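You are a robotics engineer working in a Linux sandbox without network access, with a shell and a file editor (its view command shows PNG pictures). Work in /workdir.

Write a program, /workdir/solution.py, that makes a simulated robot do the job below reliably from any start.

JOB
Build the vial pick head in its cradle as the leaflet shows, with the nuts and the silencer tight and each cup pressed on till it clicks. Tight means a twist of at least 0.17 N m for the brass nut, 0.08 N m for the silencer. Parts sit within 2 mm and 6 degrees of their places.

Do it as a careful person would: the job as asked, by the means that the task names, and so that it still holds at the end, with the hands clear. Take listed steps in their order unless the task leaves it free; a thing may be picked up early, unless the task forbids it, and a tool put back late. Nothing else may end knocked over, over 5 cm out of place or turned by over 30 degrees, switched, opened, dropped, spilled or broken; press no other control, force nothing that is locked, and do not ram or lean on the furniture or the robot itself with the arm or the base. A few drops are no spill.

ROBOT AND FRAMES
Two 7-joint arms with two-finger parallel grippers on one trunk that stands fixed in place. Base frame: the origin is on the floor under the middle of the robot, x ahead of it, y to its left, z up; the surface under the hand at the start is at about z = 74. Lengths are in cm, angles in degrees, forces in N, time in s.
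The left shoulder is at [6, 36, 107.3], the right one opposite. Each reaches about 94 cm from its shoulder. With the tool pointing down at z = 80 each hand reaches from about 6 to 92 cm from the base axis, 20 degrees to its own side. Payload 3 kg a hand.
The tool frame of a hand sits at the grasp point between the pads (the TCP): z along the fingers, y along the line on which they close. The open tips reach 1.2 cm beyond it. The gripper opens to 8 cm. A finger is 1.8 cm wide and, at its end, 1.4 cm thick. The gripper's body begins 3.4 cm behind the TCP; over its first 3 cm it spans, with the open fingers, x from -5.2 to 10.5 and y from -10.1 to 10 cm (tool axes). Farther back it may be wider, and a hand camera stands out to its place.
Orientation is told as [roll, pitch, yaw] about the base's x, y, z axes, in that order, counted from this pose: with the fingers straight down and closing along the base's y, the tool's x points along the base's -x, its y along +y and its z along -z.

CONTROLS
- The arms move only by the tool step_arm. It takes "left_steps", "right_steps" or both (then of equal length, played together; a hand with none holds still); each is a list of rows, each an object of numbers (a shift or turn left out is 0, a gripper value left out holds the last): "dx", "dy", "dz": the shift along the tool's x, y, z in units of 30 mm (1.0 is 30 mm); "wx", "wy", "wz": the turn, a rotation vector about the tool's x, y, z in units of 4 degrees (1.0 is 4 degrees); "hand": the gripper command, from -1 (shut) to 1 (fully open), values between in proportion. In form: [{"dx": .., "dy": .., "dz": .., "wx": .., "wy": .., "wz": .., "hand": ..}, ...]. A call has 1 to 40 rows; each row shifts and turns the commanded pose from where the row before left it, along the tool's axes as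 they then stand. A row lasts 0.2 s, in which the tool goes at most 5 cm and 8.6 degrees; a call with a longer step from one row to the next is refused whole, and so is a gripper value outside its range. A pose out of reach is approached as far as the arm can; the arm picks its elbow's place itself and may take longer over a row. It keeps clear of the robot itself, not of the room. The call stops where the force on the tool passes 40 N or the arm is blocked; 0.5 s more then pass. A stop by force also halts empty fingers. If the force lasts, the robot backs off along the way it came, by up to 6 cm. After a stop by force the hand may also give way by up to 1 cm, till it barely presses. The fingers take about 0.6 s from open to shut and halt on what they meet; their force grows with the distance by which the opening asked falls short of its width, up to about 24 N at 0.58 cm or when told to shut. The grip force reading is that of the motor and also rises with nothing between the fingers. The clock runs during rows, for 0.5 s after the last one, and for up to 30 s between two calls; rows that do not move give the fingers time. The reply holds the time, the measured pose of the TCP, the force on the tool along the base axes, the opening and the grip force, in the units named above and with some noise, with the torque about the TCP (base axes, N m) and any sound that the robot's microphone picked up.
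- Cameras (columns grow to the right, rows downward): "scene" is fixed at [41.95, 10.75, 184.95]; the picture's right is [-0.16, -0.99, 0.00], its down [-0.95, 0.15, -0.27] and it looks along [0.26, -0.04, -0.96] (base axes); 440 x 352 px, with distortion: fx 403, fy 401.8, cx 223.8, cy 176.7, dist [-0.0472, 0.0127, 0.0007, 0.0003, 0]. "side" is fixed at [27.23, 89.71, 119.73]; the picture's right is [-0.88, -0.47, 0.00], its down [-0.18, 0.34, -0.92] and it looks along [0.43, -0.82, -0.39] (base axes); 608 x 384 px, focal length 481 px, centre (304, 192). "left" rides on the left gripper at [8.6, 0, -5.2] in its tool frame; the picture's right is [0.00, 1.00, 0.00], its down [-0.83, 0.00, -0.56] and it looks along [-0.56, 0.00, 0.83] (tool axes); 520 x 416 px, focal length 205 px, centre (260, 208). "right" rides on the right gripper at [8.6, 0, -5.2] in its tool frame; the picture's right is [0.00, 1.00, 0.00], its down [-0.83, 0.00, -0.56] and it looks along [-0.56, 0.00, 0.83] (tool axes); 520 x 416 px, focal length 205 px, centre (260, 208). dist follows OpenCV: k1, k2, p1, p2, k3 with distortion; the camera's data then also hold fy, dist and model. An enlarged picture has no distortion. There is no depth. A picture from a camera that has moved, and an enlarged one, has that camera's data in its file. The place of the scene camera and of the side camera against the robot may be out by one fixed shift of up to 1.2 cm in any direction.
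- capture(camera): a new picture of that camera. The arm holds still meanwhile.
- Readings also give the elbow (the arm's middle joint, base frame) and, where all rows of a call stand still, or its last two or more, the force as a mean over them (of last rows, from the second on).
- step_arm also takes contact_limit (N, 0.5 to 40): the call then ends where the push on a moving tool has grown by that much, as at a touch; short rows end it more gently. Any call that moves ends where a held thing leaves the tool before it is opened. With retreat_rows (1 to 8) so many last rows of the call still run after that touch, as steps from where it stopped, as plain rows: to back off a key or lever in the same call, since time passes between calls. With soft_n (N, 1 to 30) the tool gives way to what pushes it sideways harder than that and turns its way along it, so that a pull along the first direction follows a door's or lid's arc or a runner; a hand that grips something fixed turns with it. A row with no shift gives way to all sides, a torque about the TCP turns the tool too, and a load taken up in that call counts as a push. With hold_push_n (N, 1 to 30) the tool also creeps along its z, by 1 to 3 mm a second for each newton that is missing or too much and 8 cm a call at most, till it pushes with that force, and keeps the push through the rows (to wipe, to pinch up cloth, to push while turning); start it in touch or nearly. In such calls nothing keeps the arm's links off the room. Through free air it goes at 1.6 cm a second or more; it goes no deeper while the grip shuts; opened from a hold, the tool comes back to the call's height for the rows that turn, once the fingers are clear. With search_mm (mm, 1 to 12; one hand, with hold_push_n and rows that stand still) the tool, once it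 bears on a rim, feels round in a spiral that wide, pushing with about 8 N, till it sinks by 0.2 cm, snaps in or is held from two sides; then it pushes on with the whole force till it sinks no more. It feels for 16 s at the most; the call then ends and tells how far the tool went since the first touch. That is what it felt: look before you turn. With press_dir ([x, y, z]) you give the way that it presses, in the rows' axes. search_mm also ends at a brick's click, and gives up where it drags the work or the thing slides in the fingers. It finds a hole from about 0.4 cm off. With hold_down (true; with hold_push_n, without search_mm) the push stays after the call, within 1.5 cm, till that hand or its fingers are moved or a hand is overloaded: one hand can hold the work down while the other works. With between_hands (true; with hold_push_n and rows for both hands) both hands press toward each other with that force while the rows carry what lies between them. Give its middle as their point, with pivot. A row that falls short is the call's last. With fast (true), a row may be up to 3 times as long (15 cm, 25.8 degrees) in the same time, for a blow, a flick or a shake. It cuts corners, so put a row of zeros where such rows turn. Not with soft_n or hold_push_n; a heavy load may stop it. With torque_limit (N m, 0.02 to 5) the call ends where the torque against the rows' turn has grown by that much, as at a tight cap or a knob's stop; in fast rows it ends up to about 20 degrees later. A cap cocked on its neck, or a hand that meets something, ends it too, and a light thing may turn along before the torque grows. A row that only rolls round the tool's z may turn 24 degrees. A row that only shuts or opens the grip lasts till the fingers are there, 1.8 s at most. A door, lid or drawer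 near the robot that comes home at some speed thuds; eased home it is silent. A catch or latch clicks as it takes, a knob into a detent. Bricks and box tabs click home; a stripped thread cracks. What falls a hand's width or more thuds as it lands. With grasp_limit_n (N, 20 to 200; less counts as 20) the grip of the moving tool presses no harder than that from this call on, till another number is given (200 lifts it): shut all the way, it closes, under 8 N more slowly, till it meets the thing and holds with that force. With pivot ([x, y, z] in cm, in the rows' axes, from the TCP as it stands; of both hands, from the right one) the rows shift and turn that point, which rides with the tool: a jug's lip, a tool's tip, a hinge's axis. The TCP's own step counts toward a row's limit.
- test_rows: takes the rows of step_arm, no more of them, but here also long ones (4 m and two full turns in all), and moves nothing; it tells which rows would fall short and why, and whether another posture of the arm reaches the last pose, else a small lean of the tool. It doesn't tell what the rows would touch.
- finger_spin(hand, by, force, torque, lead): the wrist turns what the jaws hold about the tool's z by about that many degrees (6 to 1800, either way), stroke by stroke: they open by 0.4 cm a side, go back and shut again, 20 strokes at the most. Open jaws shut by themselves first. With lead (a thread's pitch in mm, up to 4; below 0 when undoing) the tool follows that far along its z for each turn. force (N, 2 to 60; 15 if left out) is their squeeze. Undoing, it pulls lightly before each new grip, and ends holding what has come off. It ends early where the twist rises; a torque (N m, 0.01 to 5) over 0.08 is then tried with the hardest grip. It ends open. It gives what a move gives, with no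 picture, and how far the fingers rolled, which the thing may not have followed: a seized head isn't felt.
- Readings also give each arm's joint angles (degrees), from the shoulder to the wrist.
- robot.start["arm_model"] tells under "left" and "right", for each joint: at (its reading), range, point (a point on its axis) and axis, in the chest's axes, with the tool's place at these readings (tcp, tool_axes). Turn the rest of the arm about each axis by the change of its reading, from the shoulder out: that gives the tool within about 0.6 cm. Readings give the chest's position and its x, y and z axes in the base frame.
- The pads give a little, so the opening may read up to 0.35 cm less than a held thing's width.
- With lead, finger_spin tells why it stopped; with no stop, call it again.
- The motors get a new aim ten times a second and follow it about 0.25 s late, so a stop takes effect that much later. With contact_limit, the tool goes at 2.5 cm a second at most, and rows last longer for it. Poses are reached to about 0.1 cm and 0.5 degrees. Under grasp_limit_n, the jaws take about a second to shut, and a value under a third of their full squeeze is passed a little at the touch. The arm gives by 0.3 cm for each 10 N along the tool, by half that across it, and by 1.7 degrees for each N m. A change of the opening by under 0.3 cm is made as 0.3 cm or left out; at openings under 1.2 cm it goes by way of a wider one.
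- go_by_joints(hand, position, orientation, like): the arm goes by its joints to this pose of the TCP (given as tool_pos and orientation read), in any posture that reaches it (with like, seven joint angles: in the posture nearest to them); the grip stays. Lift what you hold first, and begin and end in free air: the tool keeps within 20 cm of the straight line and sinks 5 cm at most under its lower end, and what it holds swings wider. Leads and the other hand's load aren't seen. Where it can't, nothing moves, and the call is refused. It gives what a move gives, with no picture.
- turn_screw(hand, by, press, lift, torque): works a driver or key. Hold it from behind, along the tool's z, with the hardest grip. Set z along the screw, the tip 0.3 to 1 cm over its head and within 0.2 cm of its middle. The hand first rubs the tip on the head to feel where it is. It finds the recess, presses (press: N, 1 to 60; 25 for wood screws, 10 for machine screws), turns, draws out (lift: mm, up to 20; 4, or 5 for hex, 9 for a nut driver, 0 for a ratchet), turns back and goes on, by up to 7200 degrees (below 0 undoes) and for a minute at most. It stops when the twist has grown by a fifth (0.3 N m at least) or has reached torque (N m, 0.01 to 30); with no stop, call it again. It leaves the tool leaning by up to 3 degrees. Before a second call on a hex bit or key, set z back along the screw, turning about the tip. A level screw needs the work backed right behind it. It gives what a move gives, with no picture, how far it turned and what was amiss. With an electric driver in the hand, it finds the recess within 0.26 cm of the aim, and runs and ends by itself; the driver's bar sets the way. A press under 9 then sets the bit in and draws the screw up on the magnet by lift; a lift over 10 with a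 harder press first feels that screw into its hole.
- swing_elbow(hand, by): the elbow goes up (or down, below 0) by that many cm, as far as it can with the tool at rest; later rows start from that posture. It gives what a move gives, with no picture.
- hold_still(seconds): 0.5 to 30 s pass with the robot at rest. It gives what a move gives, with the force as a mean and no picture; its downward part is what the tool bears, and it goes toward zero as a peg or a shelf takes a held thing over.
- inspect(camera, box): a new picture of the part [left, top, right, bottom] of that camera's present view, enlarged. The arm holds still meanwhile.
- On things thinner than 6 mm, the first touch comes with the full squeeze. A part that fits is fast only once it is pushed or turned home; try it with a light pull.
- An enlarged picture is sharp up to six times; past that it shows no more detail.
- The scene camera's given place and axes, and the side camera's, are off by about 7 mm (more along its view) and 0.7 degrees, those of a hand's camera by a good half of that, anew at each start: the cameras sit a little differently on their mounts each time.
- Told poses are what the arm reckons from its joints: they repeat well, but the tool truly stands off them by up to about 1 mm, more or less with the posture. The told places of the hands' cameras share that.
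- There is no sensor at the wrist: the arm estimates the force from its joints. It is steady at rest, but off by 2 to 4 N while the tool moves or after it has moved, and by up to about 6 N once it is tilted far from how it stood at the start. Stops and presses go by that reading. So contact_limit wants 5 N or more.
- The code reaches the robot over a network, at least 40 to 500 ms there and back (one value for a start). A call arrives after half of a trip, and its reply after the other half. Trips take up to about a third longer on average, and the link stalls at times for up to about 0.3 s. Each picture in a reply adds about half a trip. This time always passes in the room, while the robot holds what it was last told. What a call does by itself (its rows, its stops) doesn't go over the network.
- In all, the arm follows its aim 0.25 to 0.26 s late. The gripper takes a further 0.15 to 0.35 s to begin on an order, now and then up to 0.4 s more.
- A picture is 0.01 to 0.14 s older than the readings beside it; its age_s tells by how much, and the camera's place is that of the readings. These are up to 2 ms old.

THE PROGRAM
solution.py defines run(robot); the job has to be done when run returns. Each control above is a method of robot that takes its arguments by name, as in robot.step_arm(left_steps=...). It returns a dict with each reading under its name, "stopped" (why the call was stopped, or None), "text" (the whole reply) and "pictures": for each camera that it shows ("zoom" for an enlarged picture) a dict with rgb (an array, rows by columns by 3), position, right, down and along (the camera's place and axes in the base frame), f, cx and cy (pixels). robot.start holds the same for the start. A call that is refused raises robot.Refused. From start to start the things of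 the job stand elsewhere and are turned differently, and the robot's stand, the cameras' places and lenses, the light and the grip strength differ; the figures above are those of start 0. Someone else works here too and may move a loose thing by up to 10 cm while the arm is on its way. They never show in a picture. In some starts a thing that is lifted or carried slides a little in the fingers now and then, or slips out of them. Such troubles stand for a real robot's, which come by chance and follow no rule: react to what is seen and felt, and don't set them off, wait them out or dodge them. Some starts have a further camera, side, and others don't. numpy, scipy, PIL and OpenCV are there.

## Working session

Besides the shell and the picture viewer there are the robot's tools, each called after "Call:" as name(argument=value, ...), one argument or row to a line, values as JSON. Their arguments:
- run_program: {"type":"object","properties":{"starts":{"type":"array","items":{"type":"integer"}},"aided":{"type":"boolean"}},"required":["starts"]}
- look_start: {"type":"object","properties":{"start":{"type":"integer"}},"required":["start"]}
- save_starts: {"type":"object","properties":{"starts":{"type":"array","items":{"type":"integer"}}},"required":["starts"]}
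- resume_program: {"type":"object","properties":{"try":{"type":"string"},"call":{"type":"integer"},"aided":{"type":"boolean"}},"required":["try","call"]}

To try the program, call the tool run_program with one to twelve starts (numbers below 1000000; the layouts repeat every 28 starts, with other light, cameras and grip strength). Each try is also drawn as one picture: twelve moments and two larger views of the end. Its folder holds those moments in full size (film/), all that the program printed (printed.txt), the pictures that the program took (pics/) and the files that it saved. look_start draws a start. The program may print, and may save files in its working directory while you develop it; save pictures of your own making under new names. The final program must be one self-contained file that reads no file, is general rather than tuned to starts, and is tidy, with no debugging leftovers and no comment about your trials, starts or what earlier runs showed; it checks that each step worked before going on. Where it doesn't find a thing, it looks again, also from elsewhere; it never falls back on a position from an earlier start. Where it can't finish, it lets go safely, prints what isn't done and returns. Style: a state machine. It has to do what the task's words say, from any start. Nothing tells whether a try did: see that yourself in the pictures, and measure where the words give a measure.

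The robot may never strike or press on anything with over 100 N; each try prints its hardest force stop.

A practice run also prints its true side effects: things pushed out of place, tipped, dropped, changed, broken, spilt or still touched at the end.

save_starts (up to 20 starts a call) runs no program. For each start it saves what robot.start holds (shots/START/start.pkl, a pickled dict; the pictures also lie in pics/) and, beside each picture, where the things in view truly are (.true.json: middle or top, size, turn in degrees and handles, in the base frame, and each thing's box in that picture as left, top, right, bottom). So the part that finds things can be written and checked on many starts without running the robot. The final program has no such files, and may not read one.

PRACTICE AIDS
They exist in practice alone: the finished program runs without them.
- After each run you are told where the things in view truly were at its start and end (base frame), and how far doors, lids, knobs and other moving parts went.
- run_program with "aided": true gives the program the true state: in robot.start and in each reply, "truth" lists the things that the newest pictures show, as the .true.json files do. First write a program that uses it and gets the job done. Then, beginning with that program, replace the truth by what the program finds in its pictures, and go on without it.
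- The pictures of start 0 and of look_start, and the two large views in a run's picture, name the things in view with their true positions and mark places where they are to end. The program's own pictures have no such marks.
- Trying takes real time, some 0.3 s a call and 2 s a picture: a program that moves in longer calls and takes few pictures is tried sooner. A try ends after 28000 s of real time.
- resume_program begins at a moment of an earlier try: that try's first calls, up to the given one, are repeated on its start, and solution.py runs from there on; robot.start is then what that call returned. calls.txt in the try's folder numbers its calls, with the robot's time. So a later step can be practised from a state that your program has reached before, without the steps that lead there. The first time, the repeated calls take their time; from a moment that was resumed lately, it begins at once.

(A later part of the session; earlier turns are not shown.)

```bash
cd /workdir && cat dev/src/30_hand.py dev/src/40_bench.py
```

```text
# ---------------------------------------------------------------- the arms

def finger_boxes(width):
    """The room that the fingers take, as (low, high) corners in the tool's frame."""
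    steps = ((0.9, 0.0, 1.45, -0.6, 1.15), (1.05, 0.5, 2.1, -1.5, -0.6), (1.05, 0.9, 2.7, -3.4, -1.5))
    return [((-x, min(side * (width / 2 + a), side * (width / 2 + b)), z0),
             (x, max(side * (width / 2 + a), side * (width / 2 + b)), z1))
            for x, a, b, z0, z1 in steps for side in (-1, 1)]


PALM_BOX = ((-2.5, -10, -4.5), (2.5, 10, -3.3))
BODY_BOXES = [((-2.2, -10.3, -6.0), (2.2, 10.3, -3.4)), ((-3.0, -10.3, -15.0), (3.0, 10.3, -6.0)),
              ((-5.2, -1.8, -8.3), (-2.2, 1.8, -4.6)), ((7.7, -1.5, -8.3), (11.1, 1.5, -4.9)),
              ((2.2, -0.6, -10.5), (8.0, 0.6, -6.6)), ((-4.4, -4.4, -24.0), (4.4, 4.4, -10.5))]


def body_depth(axes):
    """How far the gripper's body reaches below the tool's middle."""
    return -min((corners(low, high) @ axes[2]).min() for low, high in BODY_BOXES)


class Hand:
    """One arm with its gripper and its camera."""

    def __init__(self, robot, name, readings):
        self.robot, self.name, self.readings = robot, name, readings
        self.side = 1 if name == 'left' else -1
        shoulder = np.array(robot.start['arm_model'][name]['point'][0])
        self.shoulder = np.array(readings['chest position']) + shoulder @ np.array(readings['chest axes'])
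        self.mount = np.zeros(6)
        self.manifold = None
        self.held = None
        self.sounds = ''

    @property
    def pos(self):
        return np.array(self.readings[self.name + '_tool_pos'], float)

    @property
    def axes(self):
        angles = self.readings[self.name + '_orientation']
        return Rotation.from_euler('xyz', angles, degrees=True).as_matrix() @ TOOL_DOWN

    @property
    def width(self):
        return float(self.readings[self.name + '_gripper_width'])

    @property
    def carried(self):
        """The held part in the base frame."""
        return self.held.moved(self.axes, self.pos)

    def wrist(self, pos, axes):
        """Where the wrist is when the arm stretches toward this pose."""
        back = pos - WRIST_BACK * axes[:, 2]
        inward = self.shoulder - back
        return back + WRIST_ASIDE * unit(inward - (inward @ axes[:, 2]) * axes[:, 2])

    def spare_reach(self, pos, axes=TOOL_DOWN):
        return WRIST_REACH - np.linalg.norm(self.wrist(pos, axes) - self.shoulder)

    def within_reach(self, pos, axes=TOOL_DOWN, spare=3.0):
        """That place, drawn toward the shoulder as far as is needed to reach it with ease."""
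        pos = np.array(pos, float)
        for _ in range(3):
            pos += unit(at_height(self.shoulder - pos, 0)) * max(0.0, spare - self.spare_reach(pos, axes))
        return pos

    def unwrap(self, yaw, pos):
        """That yaw as the last joint reaches it at this place."""
        middle = heading(pos - self.shoulder) - 45 * self.side
        return middle + (yaw - middle + 180) % 360 - 180

    def spare_turn(self, yaw, pos):
        return 164 - abs(self.unwrap(yaw, pos) - heading(pos - self.shoulder) + 45 * self.side)

    def call(self, control, **arguments):
        try:
            reply = getattr(self.robot, control)(**arguments)
        except self.robot.Refused as refusal:
            raise Trouble(f'{control} was refused: {refusal}') from refusal
        self.readings.update(reply)
        self.sounds += str(reply.get('heard', ''))
        return reply

    def play(self, rows, **options):
        for first in range(0, len(rows), 40):
            reply = self.call('step_arm', **{self.name + '_steps': rows[first:first + 40]}, **options)
            if reply['stopped']:
                break
        return reply

    def rows(self, poses, pace):
        """Rows along straight lines through the poses, easing in and out at each."""
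        rows, pos, axes = [], self.pos, self.axes
        for end_pos, end_axes in poses:
            (yaw0, lean0), (yaw1, lean1) = yaw_and_lean(axes), yaw_and_lean(end_axes)
            yaw0, yaw1, start = self.unwrap(yaw0, pos), self.unwrap(yaw1, end_pos), pos
            upright = max(np.linalg.norm(lean0), np.linalg.norm(lean1)) < 2
            need = max(np.linalg.norm(end_pos - pos) / pace,
                       (abs(yaw1 - yaw0) + np.linalg.norm(lean1 - lean0)) / (8.0 if upright else 7.0))
            speeds = np.ones(max(1, int(np.ceil(need))))
            if need > 1:
                speeds = np.concatenate([[0.5], speeds, [0.3]])
            for share in np.cumsum(speeds) / speeds.sum():
                next_pos = start + share * (end_pos - start)
                next_axes = tool_axes(yaw0 + share * (yaw1 - yaw0), lean0 + share * (lean1 - lean0))
                spin = Rotation.from_matrix(axes.T @ next_axes).as_rotvec(degrees=True)
                step = np.concatenate([axes.T @ (next_pos - pos) / 3, spin / 4])
                rows.append(dict(zip(('dx', 'dy', 'dz', 'wx', 'wy', 'wz'), step.tolist())))
                pos, axes = next_pos, next_axes
            rows.append({'dz': 0.0})
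        return rows[:-1]

    def go(self, *poses, width=None, pace=None):
        """Moves through free air, and checks that the tool got there."""
        rows = self.rows(poses, pace or (2.5 if self.held else 4.0))
        if width is not None:
            rows[0]['hand'] = width / 4 - 1
        for _ in range(2):
            stopped = self.play(rows)['stopped']
            if stopped:
                raise Trouble(f'the {self.name} arm was stopped: {stopped}')
            twist = Rotation.from_matrix(self.axes.T @ poses[-1][1]).magnitude()
            if np.linalg.norm(self.pos - poses[-1][0]) < 0.6 and np.degrees(twist) < 2.5:
                return
            rows = self.rows(poses[-1:], 2.0)
        raise Trouble(f'the {self.name} arm fell short of its aim')

    def travel(self, pos, axes, over, width=None):
        """Goes to a pose by rising, crossing no lower than `over`, and sinking."""
        poses = []
        if self.pos[2] < over - 0.3:
            poses.append((self.within_reach(at_height(self.pos, over), self.axes, 0.0), self.axes))
        if pos[2] < over - 0.3:
            poses.append((self.within_reach(at_height(pos, over), axes, 0.0), axes))
        self.go(*poses, (pos, axes), width=width)

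    def align(self, pos, axes, point=(0.0, 0.0, 0.0), slack=0.06):
        """Corrects the pose till a point of the tool's frame is over its place."""
        aim = pos + axes @ point
        for _ in range(4):
            miss = aim - self.pos - self.axes @ point
            twisted = np.degrees(Rotation.from_matrix(self.axes.T @ axes).magnitude()) > 0.4
            if np.hypot(miss[0], miss[1]) < slack and abs(miss[2]) < 0.15 and not twisted:
                break
            end = axes if twisted else self.axes
            if self.play(self.rows([(aim - end @ point, end)], 1.0))['stopped']:
                raise Trouble(f'the {self.name} hand met something while lining up')

    def feel(self, *places, force=8.0, pace=0.5):
        """Moves through these places till the tool meets that force; tells whether it did."""
        rows = self.rows([(place, self.axes) for place in places], pace)
        return bool(self.play(rows, contact_limit=force)['stopped'])

    def feel_for_hole(self):
        """Presses the held part down and feels round for its way in."""
        self.play([{'dz': 0.0}] * 2, hold_push_n=10, search_mm=4, press_dir=(-self.axes[2]).tolist())

    def grip(self, width):
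        self.play([{'hand': width / 4 - 1}])

    def holds(self, shape):
        squeezed = self.readings[self.name + '_grip_force'] > 1.2
        return squeezed and -0.25 < shape.grip_width - self.width < (0.9 if shape.soft else 0.45)

    def settle(self):
        self.call('hold_still', seconds=0.5)

    def look(self, points=None):
        """A picture, enlarged to these points if any are given."""
        if points is None:
            picture = self.robot.capture(camera=self.name)['pictures'][self.name]
        else:
            pos, axes = camera_pose(self.pos, self.axes, self.mount)
            local = (np.asarray(points) - pos) @ axes
            pixels = CAMERA_SIZE / 2 + CAMERA_F * local[:, :2] / np.maximum(local[:, 2:], 1.0)
            low, high = np.clip(pixels.min(0), 0, CAMERA_SIZE), np.clip(pixels.max(0), 0, CAMERA_SIZE)
            size = CAMERA_SIZE * max(((high - low) / CAMERA_SIZE).max(), 0.17)
            low = np.clip((low + high - size) / 2, 0, CAMERA_SIZE - size)
            box = [int(round(v)) for v in (*low, *(low + size))]
            picture = self.robot.inspect(camera=self.name, box=box)['pictures']['zoom']
        return View(picture, self.pos, self.mount, self.width, self.held and self.carried)

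    def look_at(self, part, margin):
        return self.look(around(part.skin(), margin))

    def load_size(self):
        """How far the fingers and their load reach below the tool's middle, and how far around it."""
        if self.held is None:
            return 1.5, 4.0
        if self.held.shape is PLATE:
            return 2.0, PLATE_SIZE[0] / 2
        return max(1.5, self.pos[2] - self.carried.skin()[:, 2].min()), 3.0

    def room(self, pos, axes, width, obstacles, bench):
        """How far the hand stays from the obstacles, and its body from the bench, in this pose and on the way in."""
        low, high = np.array(finger_boxes(width) + BODY_BOXES).transpose(1, 0, 2)
        low[:, 2] -= 2.0
        middle, half = (low + high) / 2, (high - low) / 2
        local = (obstacles - pos) @ axes
        near = local[(np.abs(local - [3, 0, -12]) < [10, 12, 15]).all(1)]
        outside = np.abs(near[:, None] - middle) - half
        gaps = np.linalg.norm(np.maximum(outside, 0), axis=2) + np.minimum(outside.max(2), 0)
        wrist = self.wrist(pos, axes)
        return min(gaps.min(initial=2.0), np.linalg.norm(obstacles - wrist, axis=1).min(initial=99) - 6.5,
                   pos[2] - body_depth(axes) - bench, wrist[2] - 6.5 - bench)

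# ---------------------------------------------------------------- the manifold and the cameras

# Views of the manifold: station, height, way back toward the shoulder, turn of the last joint, outward lean.
CALIBRATION_VIEWS = ((3, 20, 2, 0, 0), (3, 11.5, 1, 60, 0), (3, 11.5, 1, 0, 0), (3, 10, 0, 0, 25),
                     (3, 11.5, 5, -10, -15), (-2, 11.5, 4, -40, 0), (8, 10, 3, -70, 0), (3, 11.5, 1, -110, 0))


def manifold_holes(plan):
    """The bar through the manifold's holes, turned toward its port, and the holes by station; or None."""
    spots = plan.dark_spots(0.5, 0.2)
    body = cv2.blur(plan.grey, (int(2.0 / plan.step),) * 2)
    spots = spots[sample(body, plan.cell(spots) + 0.5) < 0.6]
    bar, met = row_of_spots(spots, STEM_HOLES + (PORT,), 0.35)
    return (bar, met) if len(met) == len(STEM_HOLES) + 1 else None


def manifold_skin(manifold):
    """Points on the manifold with its studs, its air fitting and its cradle."""
    blocks = (((-10.5, -2.3, -2.6), (15.1, 2.3, 0)), ((-11.7, -3.4, -4.3), (-7.0, 3.4, -1.1)),
              ((11.6, -3.4, -4.3), (16.3, 3.4, -1.1)), ((-13.5, -5.0, -4.5), (18.1, 5.0, -4.2)),
              ((6.7, 2.3, -2.2), (8.3, 4.6, -0.5)), *(((s - 0.3, -0.3, 0), (s + 0.3, 0.3, STUD_TOP)) for s in STUDS))
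    return np.vstack([block_points(manifold.top, manifold.along, np.array(low), np.array(high))
                      for low, high in blocks])


def spot_manifold(hand):
    """The manifold's rough place from where the hand is, or None."""
    found = manifold_holes(Plan(hand.look(), BENCH_GUESS + MANIFOLD_HEIGHT, hand.pos - 28, hand.pos + 28, 0.12))
    return found and found[0]


def adjust_mount(sightings, guess):
    """The camera's mounting error and the manifold's place that explain all sightings, and what is left over."""
    def misfit(q):
        bar, misses = Bar(q[6:9], bearing(q[9])), []
        for view, holes in sightings:
            view.remount(q[:6])
            misses += [(view.project(bar.point(station)) - pixel) / view.scale(bar.point(station))
                       for station, pixel in holes.items()]
        return np.concatenate(misses)

    start = np.concatenate([np.zeros(6), guess.top, [heading(guess.along)]])
    q = least_squares(lambda q: np.append(misfit(q), q[:6] * 0.03), start, loss='soft_l1', f_scale=0.03).x
    return q[:6], Bar(q[6:9], bearing(q[9])), float(np.percentile(np.abs(misfit(q)), 90))


def calibrate_camera(hand, guess):
    """Finds how the hand's camera sits, and where the manifold is by this arm's reckoning."""
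    sightings = []
    for station, height, back, twist, lean in CALIBRATION_VIEWS:
        aim = guess.point(station, up=height)
        outward = unit(at_height(aim - hand.shoulder, 0))
        axes = tool_axes(heading(outward) + twist * hand.side, lean * np.cross(outward, UP))
        hand.go((hand.within_reach(aim - back * outward, axes, 1.5), axes))
        hand.settle()
        area = around([guess.point(STEM_HOLES[-1]), guess.point(PORT)], (3, 3, 0))
        view = hand.look(area)
        found = manifold_holes(Plan(view, guess.top[2], area.min(0) - 2, area.max(0) + 2, 0.08))
        if found:
            holes = {station: fit_hole(view, spot, 0.49) for station, spot in found[1].items()}
            sightings.append((view, {s: view.project(hole) for s, hole in holes.items() if hole is not None}))
    if len(sightings) < 6:
        raise Trouble(f'the {hand.name} camera saw too little of the manifold')
    mount, manifold, error = adjust_mount(sightings, guess)
    if error > 0.06:
        raise Trouble(f'the {hand.name} camera could not be calibrated')
    hand.mount, hand.manifold = mount, manifold


# ---------------------------------------------------------------- the other things on the bench

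def wide_plan(view, z, farthest, step):
    return Plan(view, z, (45, view.pos[1] - 35), (farthest, view.pos[1] + 35), step)


def spot_rack(view, bench):
    """The white rack's place in a picture, or None."""
    rack, match = wide_plan(view, bench + RACK_SIZE[2], 92, 0.25).pale_rectangle(RACK_SIZE)
    return Bar(rack.top, rack.along * np.sign(-rack.along[1])) if match > 0.58 else None


def redness(rgb):
    return (rgb[..., 0] - rgb[..., 1:].max(-1)) / (rgb.mean(-1) + 0.12)


def spot_plate(view, z):
    """The red plate's rough place, its top being at height z, or None."""
    plan = wide_plan(view, z, 115, 0.15)
    mask = cv2.morphologyEx((redness(plan.rgb) > 0.45).astype(np.uint8), cv2.MORPH_CLOSE, plan.disc(1.0)) > 0
    return next((Plate(bar.top, bar.along) for bar in plan.bars(mask, (19, 23.5), (2.8, 6.5))), None)


def fit_plate(guess, view, loose, lean, reach=0.9):
    """The plate's pose from its edges and holes, and the share of them that was found."""
    seen, share = fit_part(Part(PLATE, guess.top, guess.along), [view], loose, np.array(lean), reach)
    return Plate(seen.foot, seen.axis), share


def spot_leaflet(view, bench, near):
    """Points on the leaflet's face, from the line along which it stands on the bench; none if it is not seen."""
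    plan = Plan(view, bench, near - (0, 35, 0), near + (38, 35, 0), 0.25)
    cream = cv2.GaussianBlur(plan.rgb @ YELLOW + 0.15 * (plan.grey - 1), (0, 0), 1.0)
    paper = ((cream > 0.04) & (plan.grey > 0.85) & (redness(plan.rgb) < 0.2) & plan.valid).astype(np.uint8)
    paper = cv2.morphologyEx(cv2.morphologyEx(paper, cv2.MORPH_CLOSE, plan.disc(2.0)), cv2.MORPH_OPEN, plan.disc(4.0))
    rows, first = np.arange(len(paper)), paper.argmax(1)
    foot = plan.point(np.column_stack([first, rows])[(first > 0) & plan.valid[rows, first - 3]])
    best = []
    for along in (bearing(angle) for angle in range(55, 126)):
        across = foot @ np.cross(UP, along)
        on_line = np.abs(across - across[:, None]) < 0.4
        if len(foot) and on_line.sum(1).max() > len(best):
            best, line = foot[on_line[on_line.sum(1).argmax()]], along
    if len(best) * plan.step < 10:
        return np.empty((0, 3))
    rise = UP + np.tan(np.radians(LEAFLET_LEAN)) * np.cross(line, UP)
    length = max(level_gap(best[0], best[-1]), LEAFLET_WIDTH)
    return np.array([(best[0] + best[-1]) / 2 + s * line + h * rise for h in np.arange(0, LEAFLET_HEIGHT, 0.8)
                     for s in np.arange(-length / 2 - 1, length / 2 + 1.5, 0.8)])
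```

```bash
cd /workdir && cat dev/src/50_cell.py
```

```text
# ---------------------------------------------------------------- handling

HOVER = 4.5
GOOD_FIT = 0.55


@dataclass(frozen=True)
class Place:
    """Where a part belongs: its station on the manifold, and its foot's height as it enters and when it is home."""
    shape: Shape
    station: float
    mouth: float
    home: float

    def part(self, manifold):
        foot = manifold.point(self.station, up=self.home)
        if self.shape is PLATE:
            return Plate(foot + PLATE_SIZE[2] * UP, manifold.along)
        return Part(self.shape, foot, UP, max(0.0, -self.home))


class Cell:
    """What is known of the bench, and the moves of the two hands over it."""

    def __init__(self, robot):
        readings = dict(robot.start)
        self.left, self.right = Hand(robot, 'left', readings), Hand(robot, 'right', readings)
        self.bench = BENCH_GUESS
        self.leaflet = np.empty((0, 3))
        self.rack = None
        self.loose, self.filled, self.doubtful = [], [], []

    def other(self, hand):
        return self.right if hand is self.left else self.left

    def obstacles(self, without=None):
        """Points on everything that stands on the bench but the leaflet."""
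        skins = [part.skin() for part in self.loose if part is not without]
        return np.vstack([self.assembly(), *skins, *([self.rack.skin(RACK_SIZE)] if self.rack else [])])

    def assembly(self):
        """Points on the manifold and on what has been fitted to it."""
        manifold = self.left.manifold
        return np.vstack([manifold_skin(manifold), *(place.part(manifold).skin() for place in self.filled)])

    def lose_track(self, part, message):
        """Forgets a part and notes that its place needs another look."""
        self.loose.remove(part)
        self.doubtful.append(part.foot)
        raise Trouble(message)

    # ---- getting about

    def park(self, hand):
        home = hand.shoulder + (34, 4 * hand.side, -6)
        if np.linalg.norm(hand.pos - home) > 2:
            over = max(hand.pos[2], self.bench + 14)
            hand.travel(home, tool_axes(-25 * hand.side), over)

    def travel(self, hand, pos, axes, width=None):
        """Takes a hand to a pose, over whatever stands on the way, once the other one is out of it."""
        self.park(self.other(hand))
        over = self.bench + 16
        if self.left.manifold is not None:
            points = self.obstacles()
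            gaps = gaps_to_path(points, hand.pos, pos)
            hang, span = hand.load_size()
            body = max(body_depth(hand.axes), body_depth(axes))
            over = 1.5 + max(points[gaps < span + 2, 2].max(initial=self.bench + 1) + hang,
                             points[gaps < 16, 2].max(initial=self.bench) + body)
        hand.travel(pos, axes, over, width)

    def overlook(self, hand, place, height=24.0):
        """A wide picture with that place of the bench in its middle, below the fingers."""
        axes = tool_axes(0.0, (0, -12, 0))
        pos = hand.within_reach(at_height(place, self.bench + height) - (0.55 * height - 2, 0, 0), axes)
        self.travel(hand, pos, axes, 8.0)
        return hand.look()

    # ---- finding loose parts

    def identify(self, hand, tint, place):
        """The part that a coloured patch is, or None."""
        view = hand.look(around([place], 2.2))
        fits = [fit_part(Part(shape, at_height(place, self.bench), UP), [view], (1, 1, 0.03), reach=0.9)
                for shape in (NUT, SPACER, CUP) if shape.tint == tint]
        part, share = max(fits, key=lambda fit: fit[1])
        return part if share > GOOD_FIT else None

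    def take_stock(self, hand, view, centre, radius):
        """Brings the list of nuts, spacers and cups around a place up to date with a wide picture."""
        patches = [(tint, place) for tint, place in coloured_patches(view, self.bench + 1.0)
                   if level_gap(place, centre) < radius and self.is_on_open_bench(view, place)]
        for part in [part for part in self.loose if part.shape.tint]:
            same = [patch for patch in patches if patch[0] == part.shape.tint and level_gap(patch[1], part.middle) < 0.8]
            patches = [patch for patch in patches if not any(patch is match for match in same)]
            if not same and level_gap(part.foot, centre) < radius - 1 and view.sees(part.middle):
                self.loose.remove(part)
        for tint, place in patches:
            part = self.identify(hand, tint, place)
            if part and all(level_gap(part.foot, known.foot) > 1.0 for known in self.loose):
                self.loose.append(part)

    def is_on_open_bench(self, view, place):
        """Tells whether the line of sight to a place passes neither the manifold nor the leaflet."""
        things, sight = np.vstack([self.leaflet, self.assembly()]), unit(place - view.pos)
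        nearer = things[(things - place) @ sight < 0.5]
        return np.linalg.norm(np.cross(nearer - place, sight), axis=1).min(initial=9) > 0.7

    def read_rack(self, hand, rack):
        """Lists the stems and the silencer that stand in the rack."""
        self.rack, self.loose = rack, [part for part in self.loose if not part.sunk]
        for half in (RACK_STATIONS[:3], RACK_STATIONS[3:]):
            view = hand.look(around([rack.point(s, up=up) for s in half for up in (0, 4)], 1.8))
            for station in half:
                fits = [fit_part(Part(shape, rack.point(station, up=-shape.spigot), UP, shape.spigot), [view],
                                 (1, 1, 0.03), reach=0.5) for shape in (STEM, SILENCER)]
                self.loose += [part for part, share in fits if share > GOOD_FIT][:1]

    # ---- picking up and putting down

    def grasp_point(self, part, axes):
        """Where the tool holds a part, high enough to keep the fingertips off the bench."""
        point = part.point(part.shape.grip_height)
        tips = PAD_HALF * abs(axes[2, 0]) + 2.5 * abs(axes[2, 1]) + 1.2 * abs(axes[2, 2])
        return at_height(point, max(point[2], self.bench + tips + 0.12))

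    def best_pose(self, hand, options, opening, without):
        """Of poses given as (cost, place, axes), the one that is cheapest with its reach and its room, or None."""
        rated = [(cost + 2 * max(0.0, 1.2 - spare), pos, axes) for cost, pos, axes in options
                 if (spare := hand.spare_reach(pos, axes)) > 0.15 and hand.spare_turn(yaw_and_lean(axes)[0], pos) > 6]
        obstacles = np.vstack([self.obstacles(without), self.leaflet])
        best, lowest = None, np.inf
        for cost, pos, axes in sorted(rated, key=lambda option: option[0]):
            if cost >= lowest:
                break
            room = hand.room(pos, axes, opening, obstacles, self.bench)
            cost += 8 * max(0.0, 1.0 - room)
            if room > 0.25 and cost < lowest:
                best, lowest = (pos, axes), cost
        return best

    def plan_grasp(self, hand, part, steepest_pitch=0):
        """The tool's axes for taking a part with the most room and the least lean, or None."""
        liked, options = self.liked_yaw(hand, part), []
        for yaw in range(0, 360, 10):
            for pitch in range(-steepest_pitch, steepest_pitch + 1, 5):
                for roll in (0, -7, 7, -14, 14) if abs(pitch) > 30 else (0,):
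                    axes = tool_axes(yaw) @ turn([0, pitch, 0]) @ turn([roll, 0, 0])
                    cost = abs(hand.unwrap(yaw, part.foot) - liked) / 150 + abs(pitch) / 25 + abs(roll) / 4
                    options.append((cost, self.grasp_point(part, axes), axes))
        pose = self.best_pose(hand, options, part.shape.opening, part)
        return pose and pose[1]

    def liked_yaw(self, hand, part):
        if part.sunk:
            return hand.unwrap(heading(self.rack.along) + 40, part.foot)
        return heading(hand.manifold.along) + 30 if hand is self.left else heading(part.foot - hand.shoulder)

    def pick(self, hand, part, axes):
        """Measures a part from close by and takes it."""
        shape, back = part.shape, -axes[:, 2]
        self.travel(hand, self.grasp_point(part, axes) + HOVER * back, axes, shape.opening)
        hand.settle()
        seen, share = fit_part(part, [hand.look_at(part, 1.0)], (1, 1, 0.03), reach=0.8)
        if share < GOOD_FIT:
            self.lose_track(part, f'a {shape.name} is not where it was seen')
        part.foot, part.axis = seen.foot, seen.axis
        point = self.grasp_point(part, hand.axes)
        if hand.feel(point + (HOVER - 1) * back, point, force=9):
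            self.lose_track(part, f'the {hand.name} hand met something on its way down to a {shape.name}')
        self.take_hold(hand, part)
        hand.held = replace(part, sunk=0.0).seen_from(hand.axes, hand.pos)
        hand.held.foot[1] -= hand.held.point(shape.grip_height)[1]
        hand.go((hand.pos + (part.sunk + 0.8) * UP, hand.axes), pace=0.8)

    def take_hold(self, hand, part):
        hand.grip(part.shape.squeeze)
        if not hand.holds(part.shape):
            self.lose_track(part, f'the {hand.name} hand missed a {part.shape.name}')
        self.loose.remove(part)

    def check_hold(self, hand, view):
        """Measures how the part lies in the fingers; tells whether it was seen."""
        if hand.held.shape.soft:
            hand.held.pinch = (0.0, max(0.0, 1 - (hand.width + 0.04) / hand.held.shape.grip_width), 0.0)
        seen, share = fit_part(hand.carried, [view], hand.axes * (0.04, 0.03, 0.1))
        if share < 0.9:
            slid = fit_part(hand.carried, [view], hand.axes * (0.1, 0.03, 0.4), 4.0, 0.8, hand.axes[:, 0])
            seen, share = slid if slid[1] > share + 0.1 else (seen, share)
        print('hold', hand.axes.T @ (seen.foot - hand.carried.foot), round(seen.tilt, 1), round(share, 2))
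        if share > GOOD_FIT:
            hand.held = seen.seen_from(hand.axes, hand.pos)
        return share > GOOD_FIT

    def upright_pose(self, hand, foot, axes):
        """The pose of the tool, next to these axes, in which the held part stands upright on that point."""
        lean = swing(axes @ hand.held.axis, UP)
        if np.linalg.norm(lean) > 1.0:
            axes = turn(lean) @ axes
        return foot - axes @ hand.held.foot, axes

    def plan_drop(self, hand):
        """A free spot of the bench that both hands reach with ease, and the tool's axes there."""
        obstacles, taker = self.obstacles(), self.other(hand)
        manifold = hand.manifold
        front = np.sign(np.cross(UP, manifold.along) @ (hand.shoulder - manifold.top))
        spots = [at_height(manifold.point(station, front * across), self.bench)
                 for station in np.arange(-8, 24, 1.5) for across in np.arange(9, 20, 1.5)]
        options = []
        for spot in spots:
            gap = np.linalg.norm((obstacles - spot)[:, :2], axis=1).min()
            if gap > 3.0 and min(hand.spare_reach(spot + UP), taker.spare_reach(spot + UP)) > 2.5:
                options.append((level_gap(spot, manifold.point(4, front * 13)) + 4 * max(0.0, 3.8 - gap), spot))
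        for _, spot in sorted(options, key=lambda option: option[0]):
            for twist in (0, 20, -20, 40, -40, 65, -65, 90, -90):
                pos, axes = self.upright_pose(hand, spot, turn(UP * twist) @ hand.axes)
                if (hand.spare_turn(yaw_and_lean(axes)[0], pos) > 6
                        and hand.room(pos, axes, hand.held.shape.opening, obstacles, -np.inf) > 0.8):
                    return spot, axes
        raise Trouble('there is no free spot on the bench')

    def put_down(self, hand):
        """Stands the held part on the bench where both hands reach it."""
        spot, axes = self.plan_drop(hand)
        self.travel(hand, *self.upright_pose(hand, spot + 2.6 * UP, axes))
        self.take_stock(hand, hand.look(), spot, 6.5)
        if hand.room(*self.upright_pose(hand, spot, axes), hand.held.shape.opening, self.obstacles(), -np.inf) < 0.7 \
                or gaps_to_path(self.obstacles(), spot, spot).min() < 2.0:
            raise Trouble('the spot for putting down is taken')
        self.check_hold(hand, hand.look_at(hand.carried, 0.8))
        pos, axes = self.upright_pose(hand, spot, hand.axes)
        hand.go((pos + 0.7 * UP, axes))
        hand.feel(pos - 0.4 * UP, force=6, pace=0.3)
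        if hand.carried.foot[2] > self.bench + 0.5:
            raise Trouble(f'the {hand.held.shape.name} did not come down on the bench')
        self.loose.append(Part(hand.held.shape, at_height(hand.carried.foot, self.bench), UP))
        self.let_go(hand)

    def let_go(self, hand, shape=None):
        opening, hand.held = (shape or hand.held.shape).opening, None
        hand.grip(opening)
        hand.go((hand.within_reach(hand.pos - 3.5 * hand.axes[:, 2], hand.axes, 0.0), hand.axes), pace=1.5)

    # ---- the keeper plate

    def plan_plate_grasp(self, plate, shift=0.0):
        """The upright pose for taking the plate by its middle, or None."""
        hand, pos = self.left, plate.top + shift + 0.35 * UP
        options = [(1.0 - way * plate.along @ hand.manifold.along, pos, tool_axes(heading(way * plate.along)))
                   for way in (1, -1)]
        return self.best_pose(hand, options, PLATE.opening, plate) if hand.spare_reach(pos) > 0.8 else None

    def plan_plate_shift(self, plate):
        """The shortest free way over the bench to where the plate can be taken."""
        obstacles = np.vstack([self.obstacles(plate), self.leaflet])
        obstacles = obstacles[obstacles[:, 2] < self.bench + 2]

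        def gap(shift):
            ends = (plate.point(station) + shift for station in (-9, 9))
            return gaps_to_path(obstacles, *ends).min() - 2.2

        least, inward = min(1.0, gap(0) - 0.05), heading(self.left.shoulder - plate.top)
        for length in np.arange(2.0, 25.0):
            for angle in sorted(range(-80, 81, 10), key=abs):
                shift = length * bearing(inward + angle)
                if (self.left.spare_reach(plate.top + shift) > 2.0 and gap(shift) > 1.2
                        and all(gap(share * shift) > least for share in np.linspace(0.1, 0.9, 9))
                        and self.plan_plate_grasp(plate, shift)):
                    return shift
        raise Trouble('there is no free way to draw the plate nearer')

    def drag_plate(self, plate):
        """Draws the plate nearer with the tips of the shut fingers pressed on it."""
        hand, shift = self.left, self.plan_plate_shift(plate)
        obstacles, options = np.vstack([self.obstacles(plate), self.leaflet]), []
        for station in (0, -2.5, 2.5, -5, 5, -7, 7):
            for yaw in range(0, 360, 15):
                for pitch in range(-45, 46, 5):
                    axes = tool_axes(yaw) @ turn([0, pitch, 0])
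                    pos = plate.point(station) - axes @ (-0.8 * np.sign(axes[2, 0]) * min(1, abs(pitch) / 10), 0, 1.1)
                    options.append((abs(station) / 4 + abs(pitch) / 30 + abs(hand.unwrap(yaw, pos)) / 250
                                    + 0.5 * abs(axes[:, 0] @ plate.along), pos, axes))
        options = [(cost, pos, axes) for cost, pos, axes in options if hand.spare_reach(pos - 0.4 * UP, axes) > 0.5
                   and all(hand.room(pos + share * shift, axes, 0.0, obstacles, self.bench) > 0.9 for share in (0.5, 1))]
        pose = self.best_pose(hand, options, 0.0, plate)
        if pose is None:
            raise Trouble('the plate is out of reach')
        pos, axes = pose
        self.travel(hand, pos + 2.0 * UP, axes, 0.0)
        if not hand.feel(pos - 0.8 * UP, force=7, pace=0.3) or hand.pos[2] > pos[2] + 0.6:
            self.lose_track(plate, 'the fingers did not come down on the plate')
        start = hand.pos - 0.15 * UP
        hand.play(hand.rows([(start, hand.axes), (start + shift, hand.axes)], 0.8))
        hand.go((hand.pos + 3 * UP, hand.axes))

    def pick_plate(self, plate, pose):
        hand, (pos, axes) = self.left, pose
        self.travel(hand, hand.within_reach(pos + HOVER * UP, axes, 0.3), axes, PLATE.opening)
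        hand.settle()
        seen, share = fit_plate(plate, hand.look(plate.skin(PLATE_SIZE * (0.7, 1.4, 1))), (1, 1, 0.05), (3.0, 0.05))
        if share < 0.5:
            self.lose_track(plate, 'the keeper plate is not where it was seen')
        plate.top, plate.along = seen.top, seen.along * np.sign(-seen.along @ axes[:, 0])
        pos, axes = at_height(plate.top, pos[2]), tool_axes(heading(plate.along))
        hand.go((pos + 2.5 * UP, axes))
        if hand.feel(pos, force=9):
            self.lose_track(plate, 'the left hand met something on its way down to the keeper plate')
        self.take_hold(hand, plate)
        hand.held = Plate(plate.seen_from(hand.axes, hand.pos).top * (1, 0, 1), hand.axes.T @ -at_height(hand.axes[:, 0], 0))
        hand.go((hand.pos + UP, hand.axes), pace=0.5)
```

```bash
cd /workdir && cat dev/src/60_job.py; cat dev/build.sh dev/full.py dev/rec.py dev/mksnap.py
```

```text
# ---------------------------------------------------------------- the job

class State(Enum):
    CALIBRATE = auto()
    SURVEY = auto()
    GATHER = auto()
    RELAY = auto()
    FETCH = auto()
    INSERT = auto()
    FASTEN = auto()
    CONFIRM = auto()
    INSPECT = auto()
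    RECOVER = auto()
    GIVE_UP = auto()
    DONE = auto()


# The places in the order of the leaflet.
PLACES = [*(Place(STEM, station, 0.0, -1.4) for station in STEM_HOLES),
          Place(PLATE, 0.0, STEM_TOP, PLATE_TOP - PLATE_SIZE[2]),
          *(Place(NUT, station, STUD_TOP, PLATE_TOP) for station in STUDS),
          Place(SILENCER, PORT, 0.0, -0.6),
          *(Place(SPACER, station, STEM_TOP, PLATE_TOP) for station in STEM_HOLES),
          *(Place(CUP, station, STEM_TOP, BARB_FOOT) for station in STEM_HOLES)]
THREADS = {NUT: (1.0, 0.25), SILENCER: (0.907, 0.13)}  # pitch in mm, twist to tighten to
LOOKOUTS = ((-3, -27), (-1, 24), (-12, 0), (8, -18), (-10, -38), (8, 10), (-10, 34), (8, 30))  # from the manifold
MOST_TROUBLES = 7


class Job(Cell):
    """The states of the job. Each does a piece of it, checks it and returns the next state."""

    def __init__(self, robot):
        super().__init__(robot)
        self.seated = None  # the part that has been left at the present place, till it is confirmed
        self.troubles = 0

    @property
    def open_places(self):
        return [place for place in PLACES if place not in self.filled]

    @property
    def place(self):
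        return self.open_places[0]

    @property
    def fitter(self):
        return self.right if self.place.shape is SILENCER else self.left

    @property
    def holder(self):
        return next((hand for hand in (self.left, self.right) if hand.held), None)

    def missing(self):
        """The shapes of which fewer are known than are still to be fitted."""
        return set(Counter(place.shape for place in self.open_places) - Counter(part.shape for part in self.loose))

    # ---- getting ready

    def calibrate(self):
        left, right = self.left, self.right
        if left.manifold is None:
            for x, y in ((66, 12), (70, 25), (66, -2), (58, 12), (66, 40), (60, -15)):
                self.travel(left, np.array([x, y, BENCH_GUESS + 23]), tool_axes(0))
                rough = spot_manifold(left)
                if rough:
                    break
            else:
                raise Trouble('the manifold was not found')
            calibrate_camera(left, rough)
            self.bench = left.manifold.top[2] - MANIFOLD_HEIGHT
            self.survey_from(left.manifold.point(-24))
        self.travel(right, right.within_reach(left.manifold.point(PORT, up=20)), tool_axes(25))
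        calibrate_camera(right, left.manifold)
        return State.SURVEY

    def survey_from(self, place):
        hand = self.right if place[1] < 0 else self.left
        view = self.overlook(hand, place)
        if not len(self.leaflet):
            self.leaflet = spot_leaflet(view, self.bench, self.left.manifold.top)
        missing = self.missing()
        if PLATE in missing and (plate := spot_plate(view, self.bench + PLATE_SIZE[2])):
            self.loose.append(plate)
        if missing & {STEM, SILENCER} and (rack := spot_rack(view, self.bench)):
            self.read_rack(hand, rack)
        self.take_stock(hand, view, place, 35)

    def survey(self):
        """Looks where something has changed, and then from more and more places till every part is found."""
        while self.doubtful:
            self.survey_from(self.doubtful.pop())
        for x, y in LOOKOUTS:
            if self.missing():
                self.survey_from(self.left.manifold.top + (x, y, 0))
        if self.missing():
            raise Trouble('not found: ' + ', '.join(sorted(shape.name for shape in self.missing())))
        return State.GATHER

    def gather(self):
        """Takes with the right hand a part that the left one does not reach, the nearest first."""
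        far = [part for part in self.loose if part.shape.tint and self.left.spare_reach(part.middle) < 1.0]
        for part in sorted(far, key=lambda part: level_gap(part.foot, self.right.shoulder)):
            axes = self.plan_grasp(self.right, part, 55)
            if axes is not None:
                self.pick(self.right, part, axes)
                return State.RELAY
        return State.FETCH

    def relay(self):
        self.put_down(self.holder)
        return State.SURVEY

    # ---- the leaflet's steps

    def fetch(self):
        """Takes the next part with the hand that is to fit it, or else so that it can be put where that hand can."""
        hand, shape = self.fitter, self.place.shape
        parts = sorted((part for part in self.loose if part.shape is shape),
                       key=lambda part: level_gap(part.foot, hand.manifold.top))
        if not parts:
            return State.SURVEY
        if shape is PLATE:
            return self.fetch_plate(parts[0])
        for taker, pitch, state in ((hand, 0, State.INSERT), (self.other(hand), 55, State.RELAY), (hand, 55, State.RELAY)):
            for part in parts:
                axes = self.plan_grasp(taker, part, pitch)
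                if axes is not None:
                    self.pick(taker, part, axes)
                    return state
        raise Trouble(f'no {shape.name} can be reached')

    def fetch_plate(self, plate):
        pose = self.plan_plate_grasp(plate)
        if pose:
            self.pick_plate(plate, pose)
            return State.INSERT
        self.drag_plate(plate)
        self.loose.remove(plate)
        self.doubtful.append(plate.foot)
        return State.SURVEY

    def work_axes(self, hand):
        """The tool's axes at the manifold: the fingers close across it."""
        return tool_axes(heading(hand.manifold.along * hand.side))

    def offer(self, hand, place):
        """Brings the held part right over its place."""
        mouth = hand.manifold.point(place.station, up=place.mouth)
        self.travel(hand, *self.upright_pose(hand, mouth + 1.5 * UP, self.work_axes(hand)))
        hand.settle()
        view = hand.look(around(np.vstack([hand.carried.skin(), mouth - UP * (place.shape is NUT)]), 0.9))
        if not self.check_hold(hand, view):
            raise Trouble(f'the {place.shape.name} is not seen in the {hand.name} hand')
        if place.shape is NUT:
            stud, share = fit_part(Part(STUD, mouth - STUD.height * UP, UP), [view], (0.2, 0.2, 0.02), reach=0.25)
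            seen = stud.point(STUD.height) if share > GOOD_FIT else None
        else:
            seen = fit_hole(view, mouth, STEM.bore[0] if place.mouth else 0.49)
        print('mouth', None if seen is None else seen - mouth)
        mouth = mouth if seen is None else seen
        hand.align(*self.upright_pose(hand, mouth + 0.3 * UP, hand.axes), hand.held.foot)

    def offer_plate(self, hand, place):
        manifold, axes = hand.manifold, self.work_axes(hand)
        top = manifold.point(0, up=place.mouth + PLATE_SIZE[2])
        self.travel(hand, top + UP - axes @ hand.held.top, axes)
        hand.settle()
        view = hand.look(hand.carried.skin(PLATE_SIZE * (0.7, 1.2, 1)))
        seen, share = fit_plate(hand.carried, view, (0.3, 0.3, 0.25), (1.0, 3.0))
        print('plate', hand.axes.T @ (seen.top - hand.carried.top), seen.along, round(share, 2))
        if share < 0.5:
            raise Trouble('the keeper plate is not seen in the left hand')
        hand.held = seen.seen_from(hand.axes, hand.pos)
        axes = turn(swing(seen.along, manifold.along)) @ hand.axes
        hand.align(top + 0.2 * UP - axes @ hand.held.top, axes, hand.held.top)

    def short_of_home(self, hand, place):
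        return hand.carried.foot[2] - hand.manifold.top[2] - place.home

    def lower(self, hand, place, force):
        """Lowers the held part toward its home till it meets that force; returns by how much it is short."""
        hand.feel(hand.pos - (self.short_of_home(hand, place) + 0.1 + 0.03 * force) * UP, force=force, pace=0.3)
        print('short', round(self.short_of_home(hand, place), 2))
        return self.short_of_home(hand, place)

    def insert(self):
        """Sets the held part into its hole or over its pin, as far as it goes without force."""
        hand, place = self.fitter, self.place
        (self.offer_plate if place.shape is PLATE else self.offer)(hand, place)
        loose_fit = place.shape in (STEM, PLATE, SPACER)
        allowed = 0.3 if loose_fit else place.mouth - place.home - 0.12
        if self.lower(hand, place, 8 if loose_fit else 6) > allowed:
            hand.feel_for_hole()
            if self.lower(hand, place, 6) > allowed:
                raise Trouble(f'the {place.shape.name} does not go in')
        self.seated = replace(hand.carried, pinch=np.zeros(3)) if place.shape.soft else hand.carried
        if place.shape not in THREADS:
            self.let_go(hand)
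        return State.CONFIRM if loose_fit else State.FASTEN

    def fasten(self):
        """Screws the part that sits at the place tight, or presses it home."""
        hand, place = self.fitter, self.place
        if place.shape in THREADS:
            self.screw(hand, place)
        else:
            hand.sounds = ''
            self.press_top(hand, place)
        return State.CONFIRM

    def screw(self, hand, place):
        shape, (lead, twist) = place.shape, THREADS[place.shape]
        if not hand.held:
            pos = self.seated.point(shape.grip_height)
            self.travel(hand, pos + 3 * UP, self.work_axes(hand), shape.opening)
            if hand.feel(pos):
                raise Trouble(f'the {hand.name} hand met something on its way down to the {shape.name}')
        hand.held, stopped = None, None
        for _ in range(4):
            if not stopped:
                reply = hand.call('finger_spin', hand=hand.name, by=1800, force=15, torque=twist, lead=lead)
                stopped = reply['stopped']
                print('spin', reply['fingers rolled'], stopped, hand.pos, hand.sounds)
        self.let_go(hand, shape)
        if 'twist' not in (stopped or ''):
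            raise Trouble(f'the {shape.name} did not come tight')

    def press_top(self, hand, place):
        """Presses on the part's top with the shut fingers."""
        home = place.part(hand.manifold)
        top = home.top if place.shape is PLATE else at_height(self.seated.foot, home.point(place.shape.height)[2])
        if level_gap(hand.pos, top) > 0.5:
            self.travel(hand, top + 4 * UP, self.work_axes(hand))
        hand.grip(0.0)
        hand.go((at_height(top, max(top[2], self.seated.skin()[:, 2].max()) + 1.6), self.work_axes(hand)))
        hand.feel(top, force=32, pace=0.3)
        print('pressed', hand.pos - top, hand.readings[hand.name + '_force'], hand.sounds)
        hand.go((hand.pos + 2.5 * UP, hand.axes), width=4.0)

    def measure(self, hand, place):
        """The part at a place as a picture shows it, or None."""
        home = place.part(hand.manifold)
        if place.shape is PLATE:
            view = hand.look(home.skin(PLATE_SIZE * (0.7, 1.2, 1)))
            seen, share = fit_plate(home, view, (0.1, 0.1, 0.3), (0.5, 1.0), 0.0)
        else:
            view = hand.look_at(home, 0.8)
            seen, share = fit_part(home, [view], (0.04, 0.04, 0.15))
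            if share < 0.85:
                high = fit_part(home, [view], (0.04, 0.04, 0.6), 2.0, 0.9, hand.axes[:, 0])
                seen, share = high if high[1] > share + 0.1 else (seen, share)
        print('confirm', place.shape.name, place.station, seen.foot - home.foot, round(share, 2))
        return seen if share > (0.35 if place.shape is PLATE else GOOD_FIT) else None

    def confirm(self):
        """Checks in a picture that the part is home, if need be from more than one side."""
        hand, place = self.fitter, self.place
        home, seen = place.part(hand.manifold), self.measure(hand, place)
        for twist in (0, 60):
            if seen is None:
                axes = turn(UP * twist * hand.side) @ self.work_axes(hand)
                self.travel(hand, hand.within_reach(at_height(home.foot, hand.manifold.top[2] + 8), axes, 0.5), axes, 5.0)
                hand.settle()
                seen = self.measure(hand, place)
        self.seated = seen
        if seen is None:
            self.doubtful.append(home.foot)
            raise Trouble(f'the {place.shape.name} is not at its place')
        if seen.foot[2] - home.foot[2] > 0.18:
            self.count_trouble()
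            return State.FASTEN
        self.filled.append(place)
        self.seated, self.troubles = None, 0
        return State.FETCH if self.open_places else State.INSPECT

    def inspect(self):
        self.park(self.left)
        return State.DONE

    # ---- when something has gone wrong

    def count_trouble(self):
        self.troubles += 1
        if self.troubles > MOST_TROUBLES:
            raise Trouble('too many attempts')

    def back_off(self, hand):
        """Notes whether the hand has lost its part, and lifts it clear."""
        if hand.held and not hand.holds(hand.held.shape):
            hand.held = None
            self.doubtful.append(hand.pos)
        if hand.pos[2] < self.bench + 12:
            if not hand.held:
                hand.grip(min(hand.width + 1.2, 8.0))
            hand.go((hand.within_reach(hand.pos + 3 * UP, hand.axes, 0.0), hand.axes), pace=1.0)

    def recover(self):
        """Gets the hands clear and goes on from what they hold."""
        self.troubles += 1
        if self.troubles > MOST_TROUBLES:
            return State.GIVE_UP
        if self.seated and self.holder:
            self.let_go(self.holder)
        for hand in (self.left, self.right):
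            self.back_off(hand)
        if self.right.manifold is None:
            return State.CALIBRATE
        if self.seated:
            return State.CONFIRM
        hand = self.holder
        if hand is None:
            return State.SURVEY
        fits = hand is self.fitter and hand.held.shape is self.place.shape and hand.axes[2, 2] < -0.95
        return State.INSERT if fits else State.RELAY

    def give_up(self):
        return State.DONE


def run(robot):
    job = Job(robot)
    state = State.CALIBRATE
    while state is not State.DONE:
        try:
            state = getattr(job, state.name.lower())()
        except Trouble as trouble:
            print(f'{state.name.lower()}: {trouble}')
            state = State.RECOVER
#!/bin/bash
# usage: dev/build.sh [tail.py ...]
cd /workdir && cat dev/src/*.py "$@" > solution.py && python3 -m py_compile solution.py && wc -l solution.py
_run = run
def _wrap(name):
    f = getattr(Job, name)
    def g(self):
        if type(REC).__name__ != 'Replay': _pickle.dump(snap(self), open(f'snap_{REC.n + OFFSET}_{name}.pkl', 'wb'))
        globals()['JOB'] = self
        if name in STOP_AT or len(self.filled) >= STOP_FILLED: raise SystemError('stop')
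        print(('\n' if name in ('fetch', 'gather') else '') + f'[{REC.n} {self.left.readings["time_s"]:.0f}s {name}]', end=' '); return f(self)
    setattr(Job, name, g)
OFFSET = globals().get('OFFSET', 0); STOP_AT = globals().get('STOP_AT', ()); STOP_FILLED = globals().get('STOP_FILLED', 99)
if 'SNAP' in globals():
    def _first(self):
        unsnap(self, SNAP); return State[FIRST]
    Job.calibrate = _first
for _s in State:
    _n = _s.name.lower()
    if _n != 'done' and not (_n == 'calibrate' and 'SNAP' in globals()): _wrap(_n)
import builtins as _bi
_log = []
def print(*a, end=' | ', **k):
    _log.append(' '.join(map(str, a)) + end)
    if type(globals().get('REC')).__name__ != 'Replay': open('log.txt', 'a').write(_log[-1])
def run(robot):
    dev_main(robot, _run)
    j = globals().get('JOB'); _bi.print('filled', len(j.filled), ''.join(_log)[-300:])


# ================= dev only
import pickle as _pickle, time as _time, traceback as _tb
np.set_printoptions(precision=2, suppress=True, linewidth=200)
class Rec:
    def __init__(s, robot):
        s.robot = robot; s.Refused = robot.Refused; s.start = robot.start; s.cost = {}; s.n = 0; s.truth = robot.start.get('truth')
        s.f = open('rec.pkl', 'wb'); s.put('start', {}, robot.start)
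    def put(s, name, kw, r):
        if isinstance(r, dict):
            r = dict(r)
            r['pictures'] = {k: dict(v, rgb=cv2.imencode('.png', np.asarray(v['rgb']))[1]) for k, v in (r.get('pictures') or {}).items()}
            if r.get('truth'): s.truth = r['truth']
        _pickle.dump((name, kw, r), s.f); s.f.flush()
    def __getattr__(s, name):
        def f(**kw):
            s.n += 1; t = _time.time()
            try: r = getattr(s.robot, name)(**kw)
            except s.robot.Refused as e:
                s.put(name, kw, str(e)); raise
            c = s.cost.setdefault(name, [0, 0]); c[0] += 1; c[1] += _time.time() - t
            s.put(name, kw, r); return r
        return f
def dev_main(robot, body):
    r = robot if type(robot).__name__ == 'Replay' else Rec(robot)
    globals()["REC"] = r; t = _time.process_time()
    try: body(r)
    except Exception: print(_tb.format_exc()[-1500:])
    print('calls', r.n, 'cpu %.0f' % (_time.process_time() - t), {k: (v[0], round(v[1])) for k, v in r.__dict__.get('cost', {}).items()})
_fit = fit_part
FITS = []
def fit_part(guess, views, *a, **k):
    p, share = _fit(guess, views, *a, **k); FITS.append((REC.n, views[-1], guess, p, share)); return p, share
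def _plain(o):
    if isinstance(o, Shape): return ('Shape', o.name.upper().split()[-1])
    if isinstance(o, (Part, Bar, Place)): return (type(o).__name__, {k: _plain(v) for k, v in o.__dict__.items()})
    if isinstance(o, list): return [_plain(v) for v in o]
    if isinstance(o, tuple): o = np.array(o)
    if isinstance(o, np.ndarray): return ('A', np.round(o, 4).tolist() if o.size < 100 else np.round(o, 1).tolist())
    return o.item() if isinstance(o, np.generic) else o
def _rich(o):
    if isinstance(o, list): return [_rich(v) for v in o]
    if not isinstance(o, tuple): return o
    if o[0] == 'Shape': return globals()[o[1]]
    if o[0] == 'A': return np.array(o[1], float) if len(o[1]) else np.empty((0, 3))
    return globals()[o[0]](**{k: _rich(v) for k, v in o[1].items()})
def snap(c):
    d = {k: _plain(v) for k, v in c.__dict__.items() if k not in ('left', 'right')}
    for h in (c.left, c.right): d[h.name] = {k: _plain(getattr(h, k)) for k in ('mount', 'manifold', 'held')}
    return d
def unsnap(c, d):
    for k, v in d.items():
        if k in ('left', 'right'):
            for a, b in v.items(): setattr(getattr(c, k), a, _rich(b))
        else: setattr(c, k, _rich(v))
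import sys,glob,pickle,zlib,base64,os
f=sorted(glob.glob(f'/workdir/runs/{sys.argv[1]}*/snap_{sys.argv[2]}*.pkl'));assert len(f)==1,f
d=pickle.load(open(f[0],'rb'));print(f[0]);_,n,state=os.path.basename(f[0])[:-4].split('_',2)
open('/workdir/dev/snap.py','w').write("import zlib as _z, base64 as _b\nOFFSET=%s;FIRST=%r\nSNAP=_pickle.loads(_z.decompress(_b.b64decode(%r)))\n"%(n,state.upper(),base64.b64encode(zlib.compress(pickle.dumps(d))).decode()))
```

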